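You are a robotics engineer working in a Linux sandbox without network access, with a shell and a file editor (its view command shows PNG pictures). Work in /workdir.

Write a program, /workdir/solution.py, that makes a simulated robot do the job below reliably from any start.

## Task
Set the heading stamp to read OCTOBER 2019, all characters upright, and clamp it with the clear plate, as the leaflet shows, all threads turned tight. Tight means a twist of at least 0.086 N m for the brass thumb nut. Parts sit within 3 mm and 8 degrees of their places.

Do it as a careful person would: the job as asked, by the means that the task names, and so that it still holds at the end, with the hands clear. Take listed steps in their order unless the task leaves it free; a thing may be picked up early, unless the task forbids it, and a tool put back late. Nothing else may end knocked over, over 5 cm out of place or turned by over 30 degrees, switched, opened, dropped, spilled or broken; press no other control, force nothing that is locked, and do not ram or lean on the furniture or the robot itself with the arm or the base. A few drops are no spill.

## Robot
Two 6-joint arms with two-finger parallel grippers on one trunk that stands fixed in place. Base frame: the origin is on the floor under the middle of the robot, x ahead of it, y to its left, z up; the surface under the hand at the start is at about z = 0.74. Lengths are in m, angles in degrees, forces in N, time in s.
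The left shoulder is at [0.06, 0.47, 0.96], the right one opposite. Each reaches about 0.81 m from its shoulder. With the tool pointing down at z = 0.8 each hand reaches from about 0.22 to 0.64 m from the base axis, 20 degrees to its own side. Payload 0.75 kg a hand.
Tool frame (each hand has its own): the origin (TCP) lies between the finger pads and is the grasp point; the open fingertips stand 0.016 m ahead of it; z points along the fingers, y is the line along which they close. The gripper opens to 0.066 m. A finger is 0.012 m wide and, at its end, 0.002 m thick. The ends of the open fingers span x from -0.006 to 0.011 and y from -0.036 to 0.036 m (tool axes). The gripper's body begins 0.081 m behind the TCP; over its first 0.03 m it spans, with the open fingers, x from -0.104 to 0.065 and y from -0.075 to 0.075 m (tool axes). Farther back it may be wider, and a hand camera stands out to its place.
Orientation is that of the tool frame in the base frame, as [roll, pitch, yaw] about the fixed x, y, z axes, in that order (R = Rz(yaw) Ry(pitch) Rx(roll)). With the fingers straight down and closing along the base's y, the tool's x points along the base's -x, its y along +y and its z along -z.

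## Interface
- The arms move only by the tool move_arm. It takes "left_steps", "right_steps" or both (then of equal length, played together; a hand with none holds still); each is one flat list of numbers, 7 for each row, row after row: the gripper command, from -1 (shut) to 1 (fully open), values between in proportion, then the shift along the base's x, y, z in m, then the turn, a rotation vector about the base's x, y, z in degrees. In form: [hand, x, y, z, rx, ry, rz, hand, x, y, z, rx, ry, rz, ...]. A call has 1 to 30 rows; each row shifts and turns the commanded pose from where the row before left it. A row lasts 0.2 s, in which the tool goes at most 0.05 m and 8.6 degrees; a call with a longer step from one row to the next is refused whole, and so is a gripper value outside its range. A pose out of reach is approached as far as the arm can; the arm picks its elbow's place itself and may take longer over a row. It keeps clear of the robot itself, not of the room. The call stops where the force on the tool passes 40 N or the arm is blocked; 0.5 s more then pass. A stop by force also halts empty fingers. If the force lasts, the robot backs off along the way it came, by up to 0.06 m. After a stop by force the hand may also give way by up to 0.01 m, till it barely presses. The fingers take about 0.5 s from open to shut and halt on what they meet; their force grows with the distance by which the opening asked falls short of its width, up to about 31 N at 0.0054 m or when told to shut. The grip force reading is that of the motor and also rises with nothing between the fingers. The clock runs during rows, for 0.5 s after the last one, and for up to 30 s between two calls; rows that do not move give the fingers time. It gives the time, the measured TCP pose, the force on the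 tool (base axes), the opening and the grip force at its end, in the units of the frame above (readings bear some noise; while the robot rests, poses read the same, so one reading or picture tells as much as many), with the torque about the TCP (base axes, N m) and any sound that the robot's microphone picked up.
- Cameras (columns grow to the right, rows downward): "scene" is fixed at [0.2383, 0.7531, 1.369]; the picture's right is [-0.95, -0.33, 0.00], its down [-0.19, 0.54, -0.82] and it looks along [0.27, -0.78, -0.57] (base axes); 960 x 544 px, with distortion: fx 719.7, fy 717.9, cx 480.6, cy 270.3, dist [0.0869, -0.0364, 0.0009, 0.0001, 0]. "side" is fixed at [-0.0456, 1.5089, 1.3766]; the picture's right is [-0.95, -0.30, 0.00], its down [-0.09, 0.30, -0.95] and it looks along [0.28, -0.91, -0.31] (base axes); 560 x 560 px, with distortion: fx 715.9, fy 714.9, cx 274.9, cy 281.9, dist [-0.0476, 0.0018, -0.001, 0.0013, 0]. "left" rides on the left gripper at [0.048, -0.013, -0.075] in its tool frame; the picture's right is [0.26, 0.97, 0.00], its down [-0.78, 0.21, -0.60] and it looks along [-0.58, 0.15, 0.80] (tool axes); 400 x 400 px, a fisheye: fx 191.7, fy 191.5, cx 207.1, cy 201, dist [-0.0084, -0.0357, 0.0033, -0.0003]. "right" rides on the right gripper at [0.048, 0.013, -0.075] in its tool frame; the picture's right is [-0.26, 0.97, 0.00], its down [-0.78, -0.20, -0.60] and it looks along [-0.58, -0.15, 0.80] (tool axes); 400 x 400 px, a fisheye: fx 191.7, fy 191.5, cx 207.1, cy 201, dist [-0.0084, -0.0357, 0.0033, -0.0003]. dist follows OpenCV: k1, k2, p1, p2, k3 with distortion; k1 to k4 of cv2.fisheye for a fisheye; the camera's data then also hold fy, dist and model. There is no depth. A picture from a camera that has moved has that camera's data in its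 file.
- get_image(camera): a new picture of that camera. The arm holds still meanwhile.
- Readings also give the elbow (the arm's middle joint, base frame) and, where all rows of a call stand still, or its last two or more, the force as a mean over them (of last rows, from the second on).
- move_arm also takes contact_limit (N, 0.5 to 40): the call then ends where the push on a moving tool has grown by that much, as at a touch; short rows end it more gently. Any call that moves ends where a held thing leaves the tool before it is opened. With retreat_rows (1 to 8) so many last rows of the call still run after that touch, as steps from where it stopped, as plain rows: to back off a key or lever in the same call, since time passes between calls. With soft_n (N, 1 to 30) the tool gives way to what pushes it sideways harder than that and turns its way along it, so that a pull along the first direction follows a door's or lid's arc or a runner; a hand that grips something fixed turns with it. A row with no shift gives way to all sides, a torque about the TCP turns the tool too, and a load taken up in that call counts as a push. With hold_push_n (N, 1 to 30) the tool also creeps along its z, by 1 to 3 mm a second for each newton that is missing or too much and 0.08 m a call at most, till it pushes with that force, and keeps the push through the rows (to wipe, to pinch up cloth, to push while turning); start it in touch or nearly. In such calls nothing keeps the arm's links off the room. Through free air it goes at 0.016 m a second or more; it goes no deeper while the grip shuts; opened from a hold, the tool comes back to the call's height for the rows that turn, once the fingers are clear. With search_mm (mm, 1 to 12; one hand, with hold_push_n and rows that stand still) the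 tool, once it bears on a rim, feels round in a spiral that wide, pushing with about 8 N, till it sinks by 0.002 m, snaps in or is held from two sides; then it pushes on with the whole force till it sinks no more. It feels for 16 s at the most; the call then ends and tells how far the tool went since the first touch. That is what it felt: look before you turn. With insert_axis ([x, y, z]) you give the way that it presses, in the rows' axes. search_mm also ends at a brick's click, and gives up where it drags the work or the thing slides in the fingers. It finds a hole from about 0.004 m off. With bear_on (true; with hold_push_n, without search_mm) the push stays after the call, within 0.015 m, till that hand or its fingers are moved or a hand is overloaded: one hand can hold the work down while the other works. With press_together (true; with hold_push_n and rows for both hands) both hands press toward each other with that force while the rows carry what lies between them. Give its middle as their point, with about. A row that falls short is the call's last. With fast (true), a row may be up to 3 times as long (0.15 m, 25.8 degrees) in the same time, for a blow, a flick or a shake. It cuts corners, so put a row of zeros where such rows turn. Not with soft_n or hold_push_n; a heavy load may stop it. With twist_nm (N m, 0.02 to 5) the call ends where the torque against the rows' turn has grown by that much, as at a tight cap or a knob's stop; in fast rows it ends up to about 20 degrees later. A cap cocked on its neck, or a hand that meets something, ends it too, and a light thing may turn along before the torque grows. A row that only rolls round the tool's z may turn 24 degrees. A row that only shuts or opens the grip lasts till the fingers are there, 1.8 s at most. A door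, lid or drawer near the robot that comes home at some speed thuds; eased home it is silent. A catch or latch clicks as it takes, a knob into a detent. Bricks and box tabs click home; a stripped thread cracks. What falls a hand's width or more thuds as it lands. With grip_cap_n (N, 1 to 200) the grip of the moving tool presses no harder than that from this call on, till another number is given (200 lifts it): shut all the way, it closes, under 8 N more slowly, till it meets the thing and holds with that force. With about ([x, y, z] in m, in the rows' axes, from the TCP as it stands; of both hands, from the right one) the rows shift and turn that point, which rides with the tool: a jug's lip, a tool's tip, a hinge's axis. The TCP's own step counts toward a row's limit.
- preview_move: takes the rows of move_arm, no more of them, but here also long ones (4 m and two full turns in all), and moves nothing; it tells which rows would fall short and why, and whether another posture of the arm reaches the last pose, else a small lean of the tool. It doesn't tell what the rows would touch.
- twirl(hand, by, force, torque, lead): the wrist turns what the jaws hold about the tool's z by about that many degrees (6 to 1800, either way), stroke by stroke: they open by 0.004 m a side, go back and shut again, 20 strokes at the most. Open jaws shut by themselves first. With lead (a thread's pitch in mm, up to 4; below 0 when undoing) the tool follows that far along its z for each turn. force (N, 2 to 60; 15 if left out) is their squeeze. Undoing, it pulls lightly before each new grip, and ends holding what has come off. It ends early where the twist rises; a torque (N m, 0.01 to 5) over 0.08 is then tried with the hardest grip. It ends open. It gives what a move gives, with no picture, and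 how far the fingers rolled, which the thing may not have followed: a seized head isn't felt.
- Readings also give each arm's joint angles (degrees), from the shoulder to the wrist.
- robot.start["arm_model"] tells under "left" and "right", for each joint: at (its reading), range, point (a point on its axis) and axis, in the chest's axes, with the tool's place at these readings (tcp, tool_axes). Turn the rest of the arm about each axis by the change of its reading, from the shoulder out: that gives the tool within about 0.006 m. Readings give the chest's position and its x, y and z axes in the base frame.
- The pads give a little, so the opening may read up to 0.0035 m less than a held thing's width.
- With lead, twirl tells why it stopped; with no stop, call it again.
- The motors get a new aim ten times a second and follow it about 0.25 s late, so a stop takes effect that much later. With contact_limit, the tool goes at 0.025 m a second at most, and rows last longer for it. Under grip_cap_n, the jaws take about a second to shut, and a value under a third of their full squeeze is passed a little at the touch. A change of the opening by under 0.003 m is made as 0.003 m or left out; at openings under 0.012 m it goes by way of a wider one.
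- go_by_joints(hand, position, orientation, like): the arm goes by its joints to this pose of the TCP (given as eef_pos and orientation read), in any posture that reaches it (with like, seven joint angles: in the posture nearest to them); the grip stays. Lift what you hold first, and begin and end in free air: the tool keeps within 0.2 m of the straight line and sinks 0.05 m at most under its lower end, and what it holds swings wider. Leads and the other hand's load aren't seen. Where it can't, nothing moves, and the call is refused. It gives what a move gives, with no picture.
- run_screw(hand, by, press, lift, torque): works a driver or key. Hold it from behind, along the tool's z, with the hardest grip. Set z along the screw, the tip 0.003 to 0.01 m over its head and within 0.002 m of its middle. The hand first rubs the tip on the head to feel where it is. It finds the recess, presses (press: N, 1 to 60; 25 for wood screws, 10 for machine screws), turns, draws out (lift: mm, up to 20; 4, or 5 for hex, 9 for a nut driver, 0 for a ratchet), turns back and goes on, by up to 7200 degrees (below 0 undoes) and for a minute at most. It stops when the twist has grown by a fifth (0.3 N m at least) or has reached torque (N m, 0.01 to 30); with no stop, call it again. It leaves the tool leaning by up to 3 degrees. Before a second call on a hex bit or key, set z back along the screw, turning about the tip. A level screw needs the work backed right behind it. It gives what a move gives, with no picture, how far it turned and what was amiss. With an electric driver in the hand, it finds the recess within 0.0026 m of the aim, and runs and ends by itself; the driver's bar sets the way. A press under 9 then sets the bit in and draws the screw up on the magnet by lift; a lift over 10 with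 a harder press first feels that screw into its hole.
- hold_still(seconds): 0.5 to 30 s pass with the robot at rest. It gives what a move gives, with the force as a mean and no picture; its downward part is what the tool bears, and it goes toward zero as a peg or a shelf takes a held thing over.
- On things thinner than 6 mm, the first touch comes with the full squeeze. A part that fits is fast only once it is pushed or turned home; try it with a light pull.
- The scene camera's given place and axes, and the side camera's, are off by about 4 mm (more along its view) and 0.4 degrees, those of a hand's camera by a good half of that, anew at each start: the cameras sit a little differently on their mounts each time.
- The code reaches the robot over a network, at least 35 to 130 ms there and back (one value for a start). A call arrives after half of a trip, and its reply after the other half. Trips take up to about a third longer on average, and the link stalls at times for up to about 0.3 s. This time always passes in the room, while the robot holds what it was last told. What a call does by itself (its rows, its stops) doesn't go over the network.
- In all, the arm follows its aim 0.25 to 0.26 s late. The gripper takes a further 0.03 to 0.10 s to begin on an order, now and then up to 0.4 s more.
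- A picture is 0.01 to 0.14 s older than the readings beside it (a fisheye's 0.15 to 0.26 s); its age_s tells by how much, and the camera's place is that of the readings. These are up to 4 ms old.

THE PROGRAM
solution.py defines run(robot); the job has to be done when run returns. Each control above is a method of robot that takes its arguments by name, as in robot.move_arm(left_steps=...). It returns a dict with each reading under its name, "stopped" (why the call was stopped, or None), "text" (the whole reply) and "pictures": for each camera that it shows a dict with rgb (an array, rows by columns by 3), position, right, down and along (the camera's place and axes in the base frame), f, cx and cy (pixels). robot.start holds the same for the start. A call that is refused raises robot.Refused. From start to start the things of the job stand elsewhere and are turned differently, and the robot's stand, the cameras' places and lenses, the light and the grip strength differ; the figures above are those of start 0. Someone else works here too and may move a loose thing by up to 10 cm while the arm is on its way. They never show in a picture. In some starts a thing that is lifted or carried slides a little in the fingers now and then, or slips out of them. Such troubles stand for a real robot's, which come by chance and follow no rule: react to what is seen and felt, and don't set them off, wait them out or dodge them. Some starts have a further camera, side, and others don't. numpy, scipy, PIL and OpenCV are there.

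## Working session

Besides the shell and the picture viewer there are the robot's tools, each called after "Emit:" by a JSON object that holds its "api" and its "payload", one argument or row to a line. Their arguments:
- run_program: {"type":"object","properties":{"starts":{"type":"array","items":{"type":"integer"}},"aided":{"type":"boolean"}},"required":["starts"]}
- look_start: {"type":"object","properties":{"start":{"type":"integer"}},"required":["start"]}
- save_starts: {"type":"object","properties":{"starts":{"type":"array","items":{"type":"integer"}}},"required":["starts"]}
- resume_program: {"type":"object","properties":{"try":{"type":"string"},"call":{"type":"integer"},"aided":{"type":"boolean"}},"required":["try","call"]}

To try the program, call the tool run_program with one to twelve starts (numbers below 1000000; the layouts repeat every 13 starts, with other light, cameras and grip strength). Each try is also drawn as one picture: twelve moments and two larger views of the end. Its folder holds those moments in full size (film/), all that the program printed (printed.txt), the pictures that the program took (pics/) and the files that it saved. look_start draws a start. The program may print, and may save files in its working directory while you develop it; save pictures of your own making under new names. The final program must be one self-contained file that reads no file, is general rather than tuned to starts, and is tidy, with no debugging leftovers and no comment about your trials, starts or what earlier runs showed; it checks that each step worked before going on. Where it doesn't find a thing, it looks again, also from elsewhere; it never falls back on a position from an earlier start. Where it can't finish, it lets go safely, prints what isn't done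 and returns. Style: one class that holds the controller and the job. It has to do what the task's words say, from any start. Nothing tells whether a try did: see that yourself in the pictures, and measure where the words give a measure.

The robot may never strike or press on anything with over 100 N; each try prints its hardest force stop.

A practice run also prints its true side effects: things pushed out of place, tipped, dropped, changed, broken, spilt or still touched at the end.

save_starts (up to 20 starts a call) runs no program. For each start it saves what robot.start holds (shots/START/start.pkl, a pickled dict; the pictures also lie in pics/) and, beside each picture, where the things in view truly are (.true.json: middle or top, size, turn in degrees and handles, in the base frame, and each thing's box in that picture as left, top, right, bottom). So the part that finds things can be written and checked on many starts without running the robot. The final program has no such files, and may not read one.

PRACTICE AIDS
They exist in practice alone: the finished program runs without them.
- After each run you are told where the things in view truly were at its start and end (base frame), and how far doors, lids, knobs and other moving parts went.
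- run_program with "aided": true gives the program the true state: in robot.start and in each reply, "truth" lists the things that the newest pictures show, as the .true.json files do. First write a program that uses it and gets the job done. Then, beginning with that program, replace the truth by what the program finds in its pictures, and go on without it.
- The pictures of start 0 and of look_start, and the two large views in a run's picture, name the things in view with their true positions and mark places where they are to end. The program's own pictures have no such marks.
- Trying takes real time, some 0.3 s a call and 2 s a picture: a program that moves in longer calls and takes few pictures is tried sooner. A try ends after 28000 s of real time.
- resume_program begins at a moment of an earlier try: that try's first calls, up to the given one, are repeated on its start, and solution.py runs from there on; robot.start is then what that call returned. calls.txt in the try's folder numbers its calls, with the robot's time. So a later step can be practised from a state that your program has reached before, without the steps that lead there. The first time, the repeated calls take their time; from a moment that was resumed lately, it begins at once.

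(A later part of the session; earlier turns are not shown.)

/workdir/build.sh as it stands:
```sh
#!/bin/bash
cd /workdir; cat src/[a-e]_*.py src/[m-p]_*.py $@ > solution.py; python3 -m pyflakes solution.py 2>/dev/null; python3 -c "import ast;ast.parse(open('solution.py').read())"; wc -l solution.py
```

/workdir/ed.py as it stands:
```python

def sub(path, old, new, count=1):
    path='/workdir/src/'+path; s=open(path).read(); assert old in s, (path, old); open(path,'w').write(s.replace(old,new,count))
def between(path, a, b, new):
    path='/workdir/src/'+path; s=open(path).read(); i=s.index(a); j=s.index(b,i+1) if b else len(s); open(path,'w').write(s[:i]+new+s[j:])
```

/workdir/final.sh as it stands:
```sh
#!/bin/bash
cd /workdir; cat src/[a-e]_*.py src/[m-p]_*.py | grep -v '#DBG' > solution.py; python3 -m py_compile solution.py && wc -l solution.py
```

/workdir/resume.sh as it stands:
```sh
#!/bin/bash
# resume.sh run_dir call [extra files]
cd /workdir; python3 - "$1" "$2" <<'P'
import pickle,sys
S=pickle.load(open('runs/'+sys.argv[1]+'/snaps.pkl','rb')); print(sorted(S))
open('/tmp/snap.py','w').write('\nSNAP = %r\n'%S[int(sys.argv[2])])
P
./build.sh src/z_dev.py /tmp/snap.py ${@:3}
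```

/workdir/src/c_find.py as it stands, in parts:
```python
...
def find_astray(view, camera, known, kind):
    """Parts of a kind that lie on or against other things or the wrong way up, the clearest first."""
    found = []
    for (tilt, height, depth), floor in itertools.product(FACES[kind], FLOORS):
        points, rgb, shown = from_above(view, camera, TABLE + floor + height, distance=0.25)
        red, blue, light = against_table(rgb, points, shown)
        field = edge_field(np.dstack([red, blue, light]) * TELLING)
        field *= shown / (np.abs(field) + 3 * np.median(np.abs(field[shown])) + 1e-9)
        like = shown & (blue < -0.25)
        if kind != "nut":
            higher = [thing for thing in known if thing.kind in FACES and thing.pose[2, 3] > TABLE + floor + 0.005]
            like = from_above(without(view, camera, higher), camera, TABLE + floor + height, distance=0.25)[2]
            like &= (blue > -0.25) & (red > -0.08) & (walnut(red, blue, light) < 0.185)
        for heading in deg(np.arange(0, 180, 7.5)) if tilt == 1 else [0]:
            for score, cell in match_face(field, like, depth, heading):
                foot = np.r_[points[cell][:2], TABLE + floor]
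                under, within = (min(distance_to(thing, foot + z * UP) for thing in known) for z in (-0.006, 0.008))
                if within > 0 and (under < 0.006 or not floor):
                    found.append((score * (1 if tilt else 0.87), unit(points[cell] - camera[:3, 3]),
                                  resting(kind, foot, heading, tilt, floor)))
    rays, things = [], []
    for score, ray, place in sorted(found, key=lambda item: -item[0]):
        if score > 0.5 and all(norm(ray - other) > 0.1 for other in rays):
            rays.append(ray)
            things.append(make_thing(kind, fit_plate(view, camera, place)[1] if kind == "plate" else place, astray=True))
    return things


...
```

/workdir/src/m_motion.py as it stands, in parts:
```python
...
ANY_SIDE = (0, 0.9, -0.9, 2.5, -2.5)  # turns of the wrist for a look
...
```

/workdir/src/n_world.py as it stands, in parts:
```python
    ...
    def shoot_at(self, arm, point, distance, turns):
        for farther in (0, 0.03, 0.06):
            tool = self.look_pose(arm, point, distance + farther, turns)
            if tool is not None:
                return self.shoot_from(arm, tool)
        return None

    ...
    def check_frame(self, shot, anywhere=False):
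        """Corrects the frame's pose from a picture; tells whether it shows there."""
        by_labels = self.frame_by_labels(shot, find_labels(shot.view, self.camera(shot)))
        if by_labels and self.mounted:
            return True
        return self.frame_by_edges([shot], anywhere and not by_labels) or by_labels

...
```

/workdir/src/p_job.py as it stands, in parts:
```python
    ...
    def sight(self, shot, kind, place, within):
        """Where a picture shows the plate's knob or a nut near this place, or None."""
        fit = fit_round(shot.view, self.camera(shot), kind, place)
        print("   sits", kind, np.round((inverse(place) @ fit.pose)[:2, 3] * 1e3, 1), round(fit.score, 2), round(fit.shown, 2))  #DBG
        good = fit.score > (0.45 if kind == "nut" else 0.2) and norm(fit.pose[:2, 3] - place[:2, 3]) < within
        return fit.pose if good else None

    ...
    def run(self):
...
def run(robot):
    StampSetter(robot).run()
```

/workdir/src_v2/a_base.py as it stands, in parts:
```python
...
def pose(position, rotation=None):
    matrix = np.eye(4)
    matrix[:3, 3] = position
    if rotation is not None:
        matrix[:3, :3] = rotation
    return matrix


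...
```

```bash
cd /workdir && cat > src/x_reject.py <<'EOF'

def experiment(s):
    sits = s.plate_sits; count = [0]
    def once():
        count[0] += 1
        ok = sits(); print('   plate_sits', ok)
        return ok and count[0] > 1
    s.plate_sits = once; s.plate_seen = False
    steps = s.steps
    s.steps = lambda: itertools.takewhile(lambda step: 'starting' not in step[0], steps())
    s.run()
    plate = s.mounted[0]
    for arm in s.arms:
      for turns in (ANY_SIDE, (1.6, 2.6), (-1.6, -2.6), (0.9, -0.9)):
        shot = s.shoot_at(arm, plate.pose[:3, 3], 0.14, turns)
        print(arm.name, turns, shot and s.check_frame(shot), shot and s.sight(shot, "plate", plate.pose, 0.0022) is not None)
EOF
grep -H "starting nut 1" runs/058_*/log.txt; ./resume.sh 060_start314 370 src/x_reject.py
```

```text
runs/058_start313/log.txt:[399] starting nut 1 913.5
runs/058_start314/log.txt:[373] starting nut 1 919.0
runs/058_start316/log.txt:[417] starting nut 1 972.7
runs/058_start317/log.txt:[365] starting nut 1 960.9
runs/058_start320/log.txt:[341] starting nut 1 869.1
runs/058_start321/log.txt:[417] starting nut 1 963.1
runs/058_start324/log.txt:[374] starting nut 1 963.3
runs/058_start325/log.txt:[402] starting nut 1 1090.6
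[356, 370, 384, 400, 415]
2197 solution.py
```

Emit:
{"api": "resume_program", "payload": {
  "try": "060_start314",
  "call": 370
}}

```text
start 314: the program ran to its end; ended at 1157 s after 105 calls; force stops 0; side effects: none; picture: runs/061_start314/film.png
truly, at the start (base frame, m): stamp frame middle [0.48, -0.02, 0.765], turned -90.0 degrees; letter o peg middle [0.63, 0.215, 0.756], turned -91.0 degrees; letter c peg middle [0.376, 0.037, 0.756], turned 179.0 degrees; letter t peg middle [0.369, -0.031, 0.756], turned -174.0 degrees; letter o peg middle [0.348, -0.085, 0.756], turned -102.0 degrees; letter b peg middle [0.643, 0.182, 0.756], turned 168.0 degrees; letter e peg middle [0.353, 0.09, 0.756], turned 36.0 degrees; letter r peg middle [0.559, 0.092, 0.756], turned -67.0 degrees; figure two peg middle [0.302, -0.047, 0.756], turned -175.0 degrees; figure zero peg middle [0.61, -0.241, 0.756], turned -33.0 degrees; figure one peg middle [0.561, -0.372, 0.756], turned -176.0 degrees; figure nine peg middle [0.553, -0.259, 0.756], turned 141.0 degrees; clear clamp plate middle [0.609, -0.046, 0.753], turned -69.0 degrees; brass thumb nut middle [0.365, -0.267, 0.747], turned -121.0 degrees; brass thumb nut middle [0.565, -0.181, 0.747], turned 94.0 degrees; letter m peg middle [0.478, 0.153, 0.764], turned -90.0 degrees
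truly, at the end (base frame, m): stamp frame middle [0.476, -0.018, 0.765], turned -86.0 degrees; letter o peg middle [0.493, -0.017, 0.758], turned -87.0 degrees; letter c peg middle [0.491, 0.024, 0.758], turned -86.0 degrees; letter t peg middle [0.492, 0.004, 0.758], turned -86.0 degrees; letter o peg middle [0.49, 0.044, 0.758], turned -86.0 degrees; letter b peg middle [0.496, -0.037, 0.758], turned -86.0 degrees; letter e peg middle [0.497, -0.058, 0.758], turned -86.0 degrees; letter r peg middle [0.498, -0.078, 0.758], turned -86.0 degrees; figure two peg middle [0.455, 0.012, 0.758], turned -86.0 degrees; figure zero peg middle [0.458, -0.01, 0.758], turned -87.0 degrees; figure one peg middle [0.458, -0.03, 0.758], turned -86.0 degrees; figure nine peg middle [0.46, -0.05, 0.758], turned -86.0 degrees; clear clamp plate middle [0.475, -0.019, 0.788], turned -86.0 degrees; brass thumb nut middle [0.365, -0.267, 0.747], turned -121.0 degrees; brass thumb nut middle [0.565, -0.181, 0.747], turned 94.0 degrees; figure eight peg middle [0.501, -0.193, 0.764], turned -90.0 degrees
```

```bash
cd /workdir && cut -c1-200 runs/061_start314/log.txt
```

```text
[370] checking the plate 921.3
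[372]    sync
[374]    frame [0.1 0.2] -0.06
[374]    sits plate [-0.2 -0.2] 0.35 1.0
[374]    plate_sits True
[374] Setback: the plate isn't on the studs
[376]    frame [0.5 0.1] 0.09
[378]    frame [ 0.  -0.7] 0.07
[381]    frame [-0.2 -0.4] -0.39
[384]    frame [-0.1  1.3] 0.13
[384]    loose nut False True 0 [ 0.568 -0.176  0.747] 0 0.26 True
[386]    frame [ 0.9 -0.1] 0.18
[386]    loose nut False True 0 [ 0.568 -0.177  0.747] 0 0.24 True
[389]    sync
[401]    sync
[411]    frame [-0.6 -1.3] -0.47
[413]    frame [-0.4  0.2] -0.2
[413]    loose plate True True 0 [ 0.479 -0.029  0.771] 0 0.22 False
[416]    frame [0.  1.1] 0.49
[416]    loose plate True True 0 [ 0.478 -0.014  0.771] 0 0.14 True
[418]    frame [-0.1 -0.1] 0.1
[418]    loose plate True True 0 [ 0.478 -0.015  0.771] 0 0.14 True
[420]    frame [ 0.8 -0.7] -0.13
[422]    frame [-1.1  0.5] 0.11
[422]    loose plate True True 0 [ 0.477 -0.015  0.771] 0 0.15 True
[426]    descended [ 0.2  2.7 10.8]
[427]    took right plate None width 0.0148 lean 10 room 0.002
[430]    set down [ 0.4  -0.06] [1.3 0.4 0.2]
[434]    frame [ 0.3 -0.3] 0.01
[434]    loose plate False True 0 [ 0.403 -0.067  0.753] 0 0.14 True
[437]    loose plate False True 0 [ 0.403 -0.067  0.753] 0 0.13 True
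[438]    descended [-0.9 -0.2 -0.3]
[439]    took right plate None width 0.0148 lean 16 room 0.03
[442]    frame [-0.4  0.4] 0.18
[442]    frame [0.4 0.9] -0.16
[443]    plate peck 15 [-0.3 -0.9  3.2] [-7.6, -9.8, 2.4]
[444]    plate seat -0.2
[447]    frame [-0.4 -1.2] 0.13
[447]    sits plate [-0.4  0.7] 0.49 0.98
[449] Done.
[452]    frame [0.4 0.4] 0.05
[452]    sits plate [-1.1  0.9] 0.49 1.0
[452] left (0, 0.9, -0.9, 2.5, -2.5) True True
[454]    frame [ 0.2 -0.2] 0.05
[454]    sits plate [-1.1  0.9] 0.49 1.0
[454] left (1.6, 2.6) True True
[457]    frame [ 0.3 -0.1] -0.2
[457]    sits plate [-0.8  0.6] 0.36 1.0
[457] left (-1.6, -2.6) True True
[459]    sync
[462]    frame [-0.6 -0.3] -0.16
[462]    sits plate [-0.8  0.9] 0.46 1.0
[462] left (0.9, -0.9) True True
[465]    frame [-0.3  0.8] 0.15
[465]    sits plate [-0.6  0.5] 0.35 1.0
[465] right (0, 0.9, -0.9, 2.5, -2.5) True True
[467]    frame [ 0.1 -0.1] 0.09
[467]    sits plate [-0.4  0.9] 0.35 1.0
[467] right (1.6, 2.6) True True
[470]    frame [-0.   0.1] 0.19
[470]    sits plate [-0.4  0.9] 0.43 1.0
[470] right (-1.6, -2.6) True True
[472]    sync
[475]    frame [0.  0.1] -0.05
[475]    sits plate [-0.4  0.7] 0.53 1.0
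[475] right (0.9, -0.9) True True
[475] peak MB 202 cpu 25
```

```bash
cd /workdir && python3 - <<'EOF'
from ed import *
sub('c_find.py', '''                if within > 0 and (under < 0.006 or not floor):''', '''                if within > 0 and (under < (0.02 if kind == "plate" else 0.006) or not floor):''')
EOF
sed -i '/^    plate = s.mounted\[0\]/,$d' src/x_reject.py; cat src/x_reject.py; ./resume.sh 060_start314 370 src/x_reject.py
```

```text
def experiment(s):
    sits = s.plate_sits; count = [0]
    def once():
        count[0] += 1
        ok = sits(); print('   plate_sits', ok)
        return ok and count[0] > 1
    s.plate_sits = once; s.plate_seen = False
    steps = s.steps
    s.steps = lambda: itertools.takewhile(lambda step: 'starting' not in step[0], steps())
    s.run()
[356, 370, 384, 400, 415]
2192 solution.py
```

Emit:
{"api": "resume_program", "payload": {
  "try": "060_start314",
  "call": 370
}}

```text
start 314: the program ran to its end; ended at 1088 s after 63 calls; force stops 0; side effects: none; picture: runs/062_start314/film.png
truly, at the start (base frame, m): stamp frame middle [0.48, -0.02, 0.765], turned -90.0 degrees; letter o peg middle [0.63, 0.215, 0.756], turned -91.0 degrees; letter c peg middle [0.376, 0.037, 0.756], turned 179.0 degrees; letter t peg middle [0.369, -0.031, 0.756], turned -174.0 degrees; letter o peg middle [0.348, -0.085, 0.756], turned -102.0 degrees; letter b peg middle [0.643, 0.182, 0.756], turned 168.0 degrees; letter e peg middle [0.353, 0.09, 0.756], turned 36.0 degrees; letter r peg middle [0.559, 0.092, 0.756], turned -67.0 degrees; figure two peg middle [0.302, -0.047, 0.756], turned -175.0 degrees; figure zero peg middle [0.61, -0.241, 0.756], turned -33.0 degrees; figure one peg middle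 [0.561, -0.372, 0.756], turned -176.0 degrees; figure nine peg middle [0.553, -0.259, 0.756], turned 141.0 degrees; clear clamp plate middle [0.609, -0.046, 0.753], turned -69.0 degrees; brass thumb nut middle [0.365, -0.267, 0.747], turned -121.0 degrees; brass thumb nut middle [0.565, -0.181, 0.747], turned 94.0 degrees; letter m peg middle [0.478, 0.153, 0.764], turned -90.0 degrees
truly, at the end (base frame, m): stamp frame middle [0.476, -0.018, 0.765], turned -87.0 degrees; letter o peg middle [0.494, -0.017, 0.758], turned -87.0 degrees; letter c peg middle [0.492, 0.024, 0.758], turned -86.0 degrees; letter t peg middle [0.493, 0.004, 0.758], turned -87.0 degrees; letter o peg middle [0.491, 0.044, 0.758], turned -87.0 degrees; letter b peg middle [0.496, -0.037, 0.758], turned -87.0 degrees; letter e peg middle [0.497, -0.058, 0.758], turned -86.0 degrees; letter r peg middle [0.498, -0.078, 0.758], turned -87.0 degrees; figure two peg middle [0.456, 0.012, 0.758], turned -87.0 degrees; figure zero peg middle [0.458, -0.009, 0.758], turned -87.0 degrees; figure one peg middle [0.459, -0.03, 0.758], turned -86.0 degrees; figure nine peg middle [0.46, -0.05, 0.758], turned -87.0 degrees; clear clamp plate middle [0.477, -0.017, 0.788], turned -87.0 degrees; brass thumb nut middle [0.365, -0.267, 0.747], turned -121.0 degrees; brass thumb nut middle [0.565, -0.181, 0.747], turned 94.0 degrees; figure three peg middle [0.501, -0.277, 0.764], turned -180.0 degrees
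```

```bash
cd /workdir && cut -c1-200 runs/062_start314/log.txt
```

```text
[370] checking the plate 921.3
[372]    sync
[374]    frame [0.3 0. ] -0.08
[374]    sits plate [-0.2 -0.2] 0.36 1.0
[374]    plate_sits True
[374] Setback: the plate isn't on the studs
[376]    frame [0.3 0.5] 0.17
[376]    loose plate True True 0 [ 0.475 -0.017  0.791] 0 0.16 False
[378]    frame [-0.5 -0.4] -0.19
[378]    loose plate True True 0 [ 0.478 -0.015  0.771] 0 0.16 True
[380]    frame [-0.   0.1] 0.0
[380]    loose plate True True 0 [ 0.478 -0.016  0.771] 0 0.15 True
[382]    frame [ 0.9 -0.8] -0.09
[382]    loose plate True True 0 [ 0.474 -0.018  0.791] 0 0.17 True
[384]    frame [-0.9  1. ] 0.04
[384]    loose plate True True 0 [ 0.478 -0.015  0.771] 0 0.17 True
[386] Setback: things have moved around the plate
[388]    frame [ 0.3 -0.2] 0.05
[388]    loose plate True True 0 [ 0.478 -0.015  0.771] 0 0.14 True
[390]    frame [ 1.  -0.9] -0.12
[390]    loose plate True True 0 [ 0.473 -0.018  0.791] 0 0.17 True
[392]    frame [-1.3  0.6] 0.11
[392]    loose plate True True 0 [ 0.478 -0.015  0.771] 0 0.17 True
[395] Setback: things have moved around the plate
[397]    sync
[400]    frame [0.2 0.3] 0.0
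[400]    loose plate True True 0 [ 0.478 -0.015  0.771] 0 0.14 True
[402]    frame [ 0.8 -0.6] -0.11
[404]    frame [-1.   0.7] 0.11
[404]    loose plate True True 0 [ 0.478 -0.015  0.771] 0 0.14 True
[407]    descended [-1.2  3.2 11.2]
[408]    took right plate None width 0.0148 lean 15 room 0.002
[411]    set down [ 0.4  -0.06] [0.  0.7 1.1]
[415]    frame [0.4 0.2] -0.29
[415]    loose plate False True 0 [ 0.401 -0.062  0.753] 0 0.14 True
[418]    loose plate False True 0 [ 0.401 -0.062  0.753] 0 0.13 True
[419]    descended [-1.8 -0.1 -0.2]
[420]    took right plate None width 0.0148 lean 16 room 0.03
[423]    frame [-0.7  0.3] 0.07
[423]    frame [0.4 0.8] -0.25
[424]    plate peck 16 [-1.8 -0.5  7.9] [0.1, 0.2, 4.7]
[425]    plate seat 4.8
[426]    text move_arm ['the right tool went since the first touch: [0.0002, 0.0, -0.005]']
[426]    plate search [-1.5  0.  -0.6]  it sank and bears again, or is held from two sides; the commanded pose is now the measured one
[429]    frame [-0.6 -0.9] 0.3
[429]    sits plate [ 1.  -0.4] 0.52 1.0
[432]    sync
[433] Done.
[433] peak MB 199 cpu 18
```

```bash
cd /workdir && ./final.sh && cp solution.py final_v3.py && ./build.sh src/z_dev.py
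```

```text
2106 solution.py
2179 solution.py
```

Emit:
{"api": "run_program", "payload": {
  "starts": [312,315,318,319,322,323,326,327]
}}

```text
start 312: the program ran to its end; ended at 1812 s after 646 calls; force stops 0; side effects: none; picture: runs/063_start312/film.png
truly, at the start (base frame, m): stamp frame middle [0.324, -0.175, 0.765], turned -116.0 degrees; letter o peg middle [0.549, 0.023, 0.756], turned -18.0 degrees; letter c peg middle [0.443, 0.036, 0.756], turned 69.0 degrees; letter t peg middle [0.538, 0.298, 0.756], turned -125.0 degrees; letter o peg middle [0.417, 0.164, 0.756], turned -120.0 degrees; letter b peg middle [0.38, 0.113, 0.756], turned -128.0 degrees; letter e peg middle [0.665, 0.231, 0.756], turned 143.0 degrees; letter r peg middle [0.681, 0.324, 0.756], turned -52.0 degrees; figure two peg middle [0.519, -0.029, 0.756], turned -91.0 degrees; figure zero peg middle [0.453, -0.058, 0.756], turned 158.0 degrees; figure one peg middle [0.372, -0.342, 0.756], turned 42.0 degrees; figure nine peg middle [0.61, -0.235, 0.756], turned 119.0 degrees; clear clamp plate middle [0.607, -0.063, 0.753], turned 92.0 degrees; brass thumb nut middle [0.5, -0.173, 0.747], turned -3.0 degrees; brass thumb nut middle [0.691, -0.216, 0.747], turned 139.0 degrees; figure eight peg middle [0.551, -0.243, 0.764], turned -90.0 degrees
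truly, at the end (base frame, m): stamp frame middle [0.32, -0.174, 0.765], turned -118.0 degrees; letter o peg middle [0.365, -0.128, 0.758], turned -118.0 degrees; letter c peg middle [0.356, -0.146, 0.758], turned -118.0 degrees; letter t peg middle [0.346, -0.164, 0.758], turned -119.0 degrees; letter o peg middle [0.337, -0.182, 0.758], turned -118.0 degrees; letter b peg middle [0.326, -0.2, 0.758], turned -118.0 degrees; letter e peg middle [0.316, -0.218, 0.758], turned -118.0 degrees; letter r peg middle [0.307, -0.237, 0.758], turned -119.0 degrees; figure two peg middle [0.319, -0.138, 0.758], turned -119.0 degrees; figure zero peg middle [0.309, -0.156, 0.758], turned -117.0 degrees; figure one peg middle [0.3, -0.174, 0.758], turned -117.0 degrees; figure nine peg middle [0.29, -0.192, 0.758], turned -118.0 degrees; clear clamp plate middle [0.321, -0.173, 0.788], turned -119.0 degrees; brass thumb nut middle [0.361, -0.099, 0.788], turned -147.0 degrees; brass thumb nut middle [0.28, -0.248, 0.788], turned -21.0 degrees; figure three peg middle [0.551, -0.327, 0.764], turned 180.0 degrees

start 315: the program ran to its end; ended at 1559 s after 622 calls; force stops 0; side effects: none; picture: runs/063_start315/film.png
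truly, at the start (base frame, m): stamp frame middle [0.368, -0.105, 0.765], turned 172.0 degrees; letter o peg middle [0.363, 0.151, 0.756], turned -128.0 degrees; letter c peg middle [0.575, 0.335, 0.756], turned -6.0 degrees; letter t peg middle [0.324, 0.062, 0.756], turned 154.0 degrees; letter o peg middle [0.478, 0.067, 0.756], turned 63.0 degrees; letter b peg middle [0.661, 0.247, 0.756], turned -125.0 degrees; letter e peg middle [0.512, 0.333, 0.756], turned 9.0 degrees; letter r peg middle [0.431, 0.045, 0.756], turned 59.0 degrees; figure two peg middle [0.315, -0.191, 0.756], turned -169.0 degrees; figure zero peg middle [0.511, -0.35, 0.756], turned -129.0 degrees; figure one peg middle [0.568, -0.365, 0.756], turned 104.0 degrees; figure nine peg middle [0.588, -0.242, 0.756], turned 122.0 degrees; clear clamp plate middle [0.579, -0.017, 0.753], turned 75.0 degrees; brass thumb nut middle [0.592, -0.177, 0.747], turned 21.0 degrees; brass thumb nut middle [0.676, -0.334, 0.747], turned 14.0 degrees; letter m peg middle [0.478, 0.153, 0.764], turned -90.0 degrees
truly, at the end (base frame, m): stamp frame middle [0.37, -0.103, 0.765], turned 172.0 degrees; letter o peg middle [0.367, -0.12, 0.758], turned 172.0 degrees; letter c peg middle [0.409, -0.126, 0.758], turned 172.0 degrees; letter t peg middle [0.388, -0.124, 0.758], turned 171.0 degrees; letter o peg middle [0.428, -0.129, 0.758], turned 172.0 degrees; letter b peg middle [0.347, -0.118, 0.758], turned 172.0 degrees; letter e peg middle [0.327, -0.115, 0.758], turned 172.0 degrees; letter r peg middle [0.306, -0.111, 0.758], turned 172.0 degrees; figure two peg middle [0.404, -0.089, 0.758], turned 170.0 degrees; figure zero peg middle [0.383, -0.086, 0.758], turned 171.0 degrees; figure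 one peg middle [0.363, -0.083, 0.758], turned 172.0 degrees; figure nine peg middle [0.343, -0.08, 0.758], turned 172.0 degrees; clear clamp plate middle [0.37, -0.103, 0.788], turned 172.0 degrees; brass thumb nut middle [0.454, -0.115, 0.788], turned 106.0 degrees; brass thumb nut middle [0.286, -0.09, 0.788], turned -114.0 degrees; figure three peg middle [0.501, -0.277, 0.764], turned 180.0 degrees

start 318: the program ran to its end; ended at 1508 s after 593 calls; force stops 0; side effects: none; picture: runs/063_start318/film.png
truly, at the start (base frame, m): stamp frame middle [0.419, -0.084, 0.765], turned -17.0 degrees; letter o peg middle [0.675, 0.146, 0.756], turned 31.0 degrees; letter c peg middle [0.408, 0.044, 0.756], turned -149.0 degrees; letter t peg middle [0.4, 0.004, 0.756], turned -166.0 degrees; letter o peg middle [0.374, 0.229, 0.756], turned -147.0 degrees; letter b peg middle [0.501, 0.276, 0.756], turned -162.0 degrees; letter e peg middle [0.576, 0.276, 0.756], turned -125.0 degrees; letter r peg middle [0.609, 0.313, 0.756], turned 165.0 degrees; figure two peg middle [0.636, -0.365, 0.756], turned -82.0 degrees; figure zero peg middle [0.558, -0.3, 0.756], turned 151.0 degrees; figure one peg middle [0.495, -0.187, 0.756], turned -127.0 degrees; figure nine peg middle [0.398, -0.233, 0.756], turned -51.0 degrees; clear clamp plate middle [0.575, -0.054, 0.753], turned -95.0 degrees; brass thumb nut middle [0.477, -0.416, 0.747], turned 20.0 degrees; brass thumb nut middle [0.292, -0.379, 0.747], turned 125.0 degrees; letter m peg middle [0.478, 0.103, 0.764], turned -90.0 degrees
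truly, at the end (base frame, m): stamp frame middle [0.42, -0.08, 0.765], turned -19.0 degrees; letter o peg middle [0.426, -0.063, 0.758], turned -19.0 degrees; letter c peg middle [0.386, -0.05, 0.758], turned -19.0 degrees; letter t peg middle [0.406, -0.057, 0.758], turned -19.0 degrees; letter o peg middle [0.367, -0.043, 0.758], turned -19.0 degrees; letter b peg middle [0.445, -0.07, 0.758], turned -19.0 degrees; letter e peg middle [0.464, -0.077, 0.758], turned -19.0 degrees; letter r peg middle [0.483, -0.084, 0.758], turned -19.0 degrees; figure two peg middle [0.385, -0.087, 0.758], turned -19.0 degrees; figure zero peg middle [0.404, -0.094, 0.758], turned -19.0 degrees; figure one peg middle [0.423, -0.101, 0.758], turned -19.0 degrees; figure nine peg middle [0.443, -0.107, 0.758], turned -20.0 degrees; clear clamp plate middle [0.42, -0.08, 0.788], turned 161.0 degrees; brass thumb nut middle [0.5, -0.109, 0.788], turned 171.0 degrees; brass thumb nut middle [0.339, -0.052, 0.788], turned -170.0 degrees; figure three peg middle [0.501, -0.327, 0.764], turned 180.0 degrees

start 319: the program ran to its end; ended at 1465 s after 584 calls; force stops 0; side effects: none; picture: runs/063_start319/film.png
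truly, at the start (base frame, m): stamp frame middle [0.505, -0.109, 0.765], turned -92.0 degrees; letter o peg middle [0.672, -0.074, 0.756], turned 75.0 degrees; letter c peg middle [0.397, -0.128, 0.756], turned -133.0 degrees; letter t peg middle [0.677, -0.168, 0.756], turned 61.0 degrees; letter o peg middle [0.359, 0.279, 0.756], turned -86.0 degrees; letter b peg middle [0.423, -0.085, 0.756], turned 54.0 degrees; letter e peg middle [0.388, 0.103, 0.756], turned -93.0 degrees; letter r peg middle [0.397, 0.003, 0.756], turned -174.0 degrees; figure two peg middle [0.326, -0.146, 0.756], turned -60.0 degrees; figure zero peg middle [0.413, -0.223, 0.756], turned 66.0 degrees; figure one peg middle [0.572, -0.363, 0.756], turned -46.0 degrees; figure nine peg middle [0.545, -0.495, 0.756], turned -97.0 degrees; clear clamp plate middle [0.595, -0.12, 0.753], turned -90.0 degrees; brass thumb nut middle [0.631, -0.302, 0.747], turned -10.0 degrees; brass thumb nut middle [0.619, -0.45, 0.747], turned -70.0 degrees; figure eight peg middle [0.501, -0.293, 0.764], turned -90.0 degrees
truly, at the end (base frame, m): stamp frame middle [0.475, -0.139, 0.765], turned -76.0 degrees; letter o peg middle [0.477, -0.075, 0.758], turned -76.0 degrees; letter c peg middle [0.482, -0.095, 0.758], turned -76.0 degrees; letter t peg middle [0.487, -0.114, 0.758], turned -76.0 degrees; letter o peg middle [0.493, -0.134, 0.758], turned -76.0 degrees; letter b peg middle [0.497, -0.155, 0.758], turned -76.0 degrees; letter e peg middle [0.503, -0.174, 0.758], turned -76.0 degrees; letter r peg middle [0.507, -0.195, 0.758], turned -76.0 degrees; figure two peg middle [0.45, -0.114, 0.758], turned -75.0 degrees; figure zero peg middle [0.455, -0.133, 0.758], turned -76.0 degrees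; figure one peg middle [0.46, -0.153, 0.758], turned -76.0 degrees; figure nine peg middle [0.465, -0.174, 0.758], turned -75.0 degrees; clear clamp plate middle [0.475, -0.139, 0.788], turned -76.0 degrees; brass thumb nut middle [0.454, -0.057, 0.788], turned 39.0 degrees; brass thumb nut middle [0.496, -0.221, 0.788], turned 19.0 degrees; figure three peg middle [0.501, -0.377, 0.764], turned 180.0 degrees

start 322: the program ran to its end; ended at 2097 s after 806 calls; force stops 0; side effects: none; picture: runs/063_start322/film.png
truly, at the start (base frame, m): stamp frame middle [0.494, -0.018, 0.765], turned -88.0 degrees; letter o peg middle [0.641, -0.051, 0.756], turned -2.0 degrees; letter c peg middle [0.325, -0.034, 0.756], turned -148.0 degrees; letter t peg middle [0.456, 0.358, 0.756], turned -74.0 degrees; letter o peg middle [0.406, -0.11, 0.756], turned -164.0 degrees; letter b peg middle [0.314, 0.115, 0.756], turned 72.0 degrees; letter e peg middle [0.61, 0.254, 0.756], turned 43.0 degrees; letter r peg middle [0.516, 0.335, 0.756], turned 102.0 degrees; figure two peg middle [0.617, -0.234, 0.756], turned 58.0 degrees; figure zero peg middle [0.352, -0.117, 0.756], turned 146.0 degrees; figure one peg middle [0.556, -0.14, 0.756], turned -89.0 degrees; figure nine peg middle [0.578, -0.207, 0.756], turned -40.0 degrees; clear clamp plate middle [0.637, 0.092, 0.753], turned -90.0 degrees; brass thumb nut middle [0.597, -0.335, 0.747], turned -67.0 degrees; brass thumb nut middle [0.417, -0.02, 0.747], turned 107.0 degrees; letter v peg middle [0.52, 0.216, 0.764], turned 0.0 degrees
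truly, at the end (base frame, m): stamp frame middle [0.404, 0.116, 0.765], turned -63.0 degrees; letter o peg middle [0.42, 0.124, 0.758], turned -63.0 degrees; letter c peg middle [0.401, 0.16, 0.758], turned -63.0 degrees; letter t peg middle [0.41, 0.142, 0.758], turned -63.0 degrees; letter o peg middle [0.392, 0.179, 0.758], turned -63.0 degrees; letter b peg middle [0.429, 0.106, 0.758], turned -63.0 degrees; letter e peg middle [0.438, 0.088, 0.758], turned -63.0 degrees; letter r peg middle [0.447, 0.069, 0.758], turned -63.0 degrees; figure two peg middle [0.374, 0.135, 0.758], turned -63.0 degrees; figure zero peg middle [0.383, 0.117, 0.758], turned -63.0 degrees; figure one peg middle [0.393, 0.099, 0.758], turned -63.0 degrees; figure nine peg middle [0.402, 0.08, 0.758], turned -63.0 degrees; clear clamp plate middle [0.404, 0.116, 0.788], turned -63.0 degrees; brass thumb nut middle [0.442, 0.04, 0.788], turned 14.0 degrees; brass thumb nut middle [0.365, 0.192, 0.788], turned 83.0 degrees; figure three peg middle [0.501, -0.277, 0.764], turned -180.0 degrees

start 323: the program ran to its end; ended at 1497 s after 592 calls; force stops 0; side effects: none; picture: runs/063_start323/film.png
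truly, at the start (base frame, m): stamp frame middle [0.405, -0.11, 0.765], turned -39.0 degrees; letter o peg middle [0.355, 0.055, 0.756], turned 94.0 degrees; letter c peg middle [0.565, -0.054, 0.756], turned 23.0 degrees; letter t peg middle [0.596, 0.056, 0.756], turned -9.0 degrees; letter o peg middle [0.396, 0.024, 0.756], turned -86.0 degrees; letter b peg middle [0.472, 0.21, 0.756], turned -92.0 degrees; letter e peg middle [0.374, 0.105, 0.756], turned -103.0 degrees; letter r peg middle [0.622, 0.007, 0.756], turned -33.0 degrees; figure two peg middle [0.612, -0.455, 0.756], turned -106.0 degrees; figure zero peg middle [0.352, -0.232, 0.756], turned -11.0 degrees; figure one peg middle [0.535, -0.141, 0.756], turned -2.0 degrees; figure nine peg middle [0.305, -0.411, 0.756], turned 150.0 degrees; clear clamp plate middle [0.652, -0.17, 0.753], turned -91.0 degrees; brass thumb nut middle [0.572, -0.108, 0.747], turned 22.0 degrees; brass thumb nut middle [0.576, -0.332, 0.747], turned 31.0 degrees; figure eight peg middle [0.501, -0.293, 0.764], turned -90.0 degrees
truly, at the end (base frame, m): stamp frame middle [0.405, -0.112, 0.765], turned -38.0 degrees; letter o peg middle [0.416, -0.098, 0.758], turned -37.0 degrees; letter c peg middle [0.384, -0.072, 0.758], turned -38.0 degrees; letter t peg middle [0.4, -0.085, 0.758], turned -38.0 degrees; letter o peg middle [0.368, -0.059, 0.758], turned -38.0 degrees; letter b peg middle [0.432, -0.11, 0.758], turned -38.0 degrees; letter e peg middle [0.448, -0.123, 0.758], turned -38.0 degrees; letter r peg middle [0.465, -0.136, 0.758], turned -38.0 degrees; figure two peg middle [0.369, -0.107, 0.758], turned -38.0 degrees; figure zero peg middle [0.386, -0.121, 0.758], turned -38.0 degrees; figure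 one peg middle [0.402, -0.132, 0.758], turned -38.0 degrees; figure nine peg middle [0.417, -0.145, 0.758], turned -38.0 degrees; clear clamp plate middle [0.405, -0.113, 0.788], turned 142.0 degrees; brass thumb nut middle [0.338, -0.06, 0.788], turned 49.0 degrees; brass thumb nut middle [0.472, -0.165, 0.788], turned 158.0 degrees; figure three peg middle [0.501, -0.377, 0.764], turned 180.0 degrees

start 326: the program ran to its end; ended at 1721 s after 702 calls; force stops 0; side effects: none; picture: runs/063_start326/film.png
truly, at the start (base frame, m): stamp frame middle [0.519, -0.138, 0.765], turned 6.0 degrees; letter o peg middle [0.382, -0.177, 0.756], turned 18.0 degrees; letter c peg middle [0.418, -0.004, 0.756], turned -104.0 degrees; letter t peg middle [0.488, -0.065, 0.756], turned -84.0 degrees; letter o peg middle [0.622, 0.04, 0.756], turned -2.0 degrees; letter b peg middle [0.363, -0.111, 0.756], turned -149.0 degrees; letter e peg middle [0.653, -0.124, 0.756], turned 41.0 degrees; letter r peg middle [0.631, 0.088, 0.756], turned -130.0 degrees; figure two peg middle [0.603, -0.392, 0.756], turned -31.0 degrees; figure zero peg middle [0.323, -0.392, 0.756], turned 148.0 degrees; figure one peg middle [0.535, -0.343, 0.756], turned -141.0 degrees; figure nine peg middle [0.294, -0.343, 0.748], turned 19.0 degrees; clear clamp plate middle [0.314, 0.108, 0.753], turned 97.0 degrees; brass thumb nut middle [0.536, -0.265, 0.747], turned -47.0 degrees; brass thumb nut middle [0.556, -0.452, 0.747], turned -44.0 degrees; figure three peg middle [0.392, -0.336, 0.764], turned 166.0 degrees
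truly, at the end (base frame, m): stamp frame middle [0.471, -0.157, 0.765], turned -28.0 degrees; letter o peg middle [0.425, -0.113, 0.758], turned -28.0 degrees; letter c peg middle [0.443, -0.122, 0.758], turned -27.0 degrees; letter t peg middle [0.462, -0.132, 0.758], turned -27.0 degrees; letter o peg middle [0.48, -0.141, 0.758], turned -28.0 degrees; letter b peg middle [0.498, -0.15, 0.758], turned -29.0 degrees; letter e peg middle [0.516, -0.16, 0.758], turned -28.0 degrees; letter r peg middle [0.535, -0.17, 0.758], turned -28.0 degrees; figure two peg middle [0.436, -0.158, 0.758], turned -27.0 degrees; figure zero peg middle [0.454, -0.168, 0.758], turned -28.0 degrees; figure one peg middle [0.472, -0.177, 0.758], turned -28.0 degrees; figure nine peg middle [0.49, -0.187, 0.758], turned -28.0 degrees; clear clamp plate middle [0.472, -0.157, 0.788], turned 153.0 degrees; brass thumb nut middle [0.396, -0.118, 0.788], turned 15.0 degrees; brass thumb nut middle [0.547, -0.197, 0.788], turned 110.0 degrees; figure three peg middle [0.392, -0.336, 0.764], turned 166.0 degrees

start 327: the program ran to its end; ended at 1999 s after 760 calls; force stops 0; side effects: none; picture: runs/063_start327/film.png
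truly, at the start (base frame, m): stamp frame middle [0.48, -0.02, 0.765], turned -90.0 degrees; letter o peg middle [0.63, 0.215, 0.756], turned -91.0 degrees; letter c peg middle [0.376, 0.037, 0.756], turned 179.0 degrees; letter t peg middle [0.369, -0.031, 0.756], turned -174.0 degrees; letter o peg middle [0.348, -0.085, 0.756], turned -102.0 degrees; letter b peg middle [0.643, 0.181, 0.756], turned 167.0 degrees; letter e peg middle [0.353, 0.09, 0.756], turned 36.0 degrees; letter r peg middle [0.559, 0.092, 0.756], turned -68.0 degrees; figure two peg middle [0.302, -0.047, 0.756], turned -175.0 degrees; figure zero peg middle [0.61, -0.241, 0.756], turned -33.0 degrees; figure one peg middle [0.561, -0.372, 0.756], turned -176.0 degrees; figure nine peg middle [0.553, -0.259, 0.756], turned 141.0 degrees; clear clamp plate middle [0.609, -0.046, 0.753], turned -69.0 degrees; brass thumb nut middle [0.365, -0.267, 0.747], turned -121.0 degrees; brass thumb nut middle [0.565, -0.181, 0.747], turned 94.0 degrees; figure eight peg middle [0.501, -0.193, 0.764], turned -90.0 degrees
truly, at the end (base frame, m): stamp frame middle [0.475, -0.005, 0.765], turned -85.0 degrees; letter o peg middle [0.493, -0.004, 0.758], turned -85.0 degrees; letter c peg middle [0.49, 0.037, 0.758], turned -85.0 degrees; letter t peg middle [0.491, 0.017, 0.758], turned -85.0 degrees; letter o peg middle [0.488, 0.057, 0.758], turned -85.0 degrees; letter b peg middle [0.495, -0.023, 0.758], turned -85.0 degrees; letter e peg middle [0.497, -0.044, 0.758], turned -85.0 degrees; letter r peg middle [0.498, -0.065, 0.758], turned -85.0 degrees; figure two peg middle [0.455, 0.024, 0.758], turned -85.0 degrees; figure zero peg middle [0.457, 0.003, 0.758], turned -85.0 degrees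; figure one peg middle [0.458, -0.017, 0.758], turned -85.0 degrees; figure nine peg middle [0.46, -0.037, 0.758], turned -85.0 degrees; clear clamp plate middle [0.475, -0.006, 0.788], turned -85.0 degrees; brass thumb nut middle [0.483, -0.09, 0.788], turned -79.0 degrees; brass thumb nut middle [0.468, 0.08, 0.788], turned 178.0 degrees; figure three peg middle [0.501, -0.277, 0.764], turned 180.0 degrees
```

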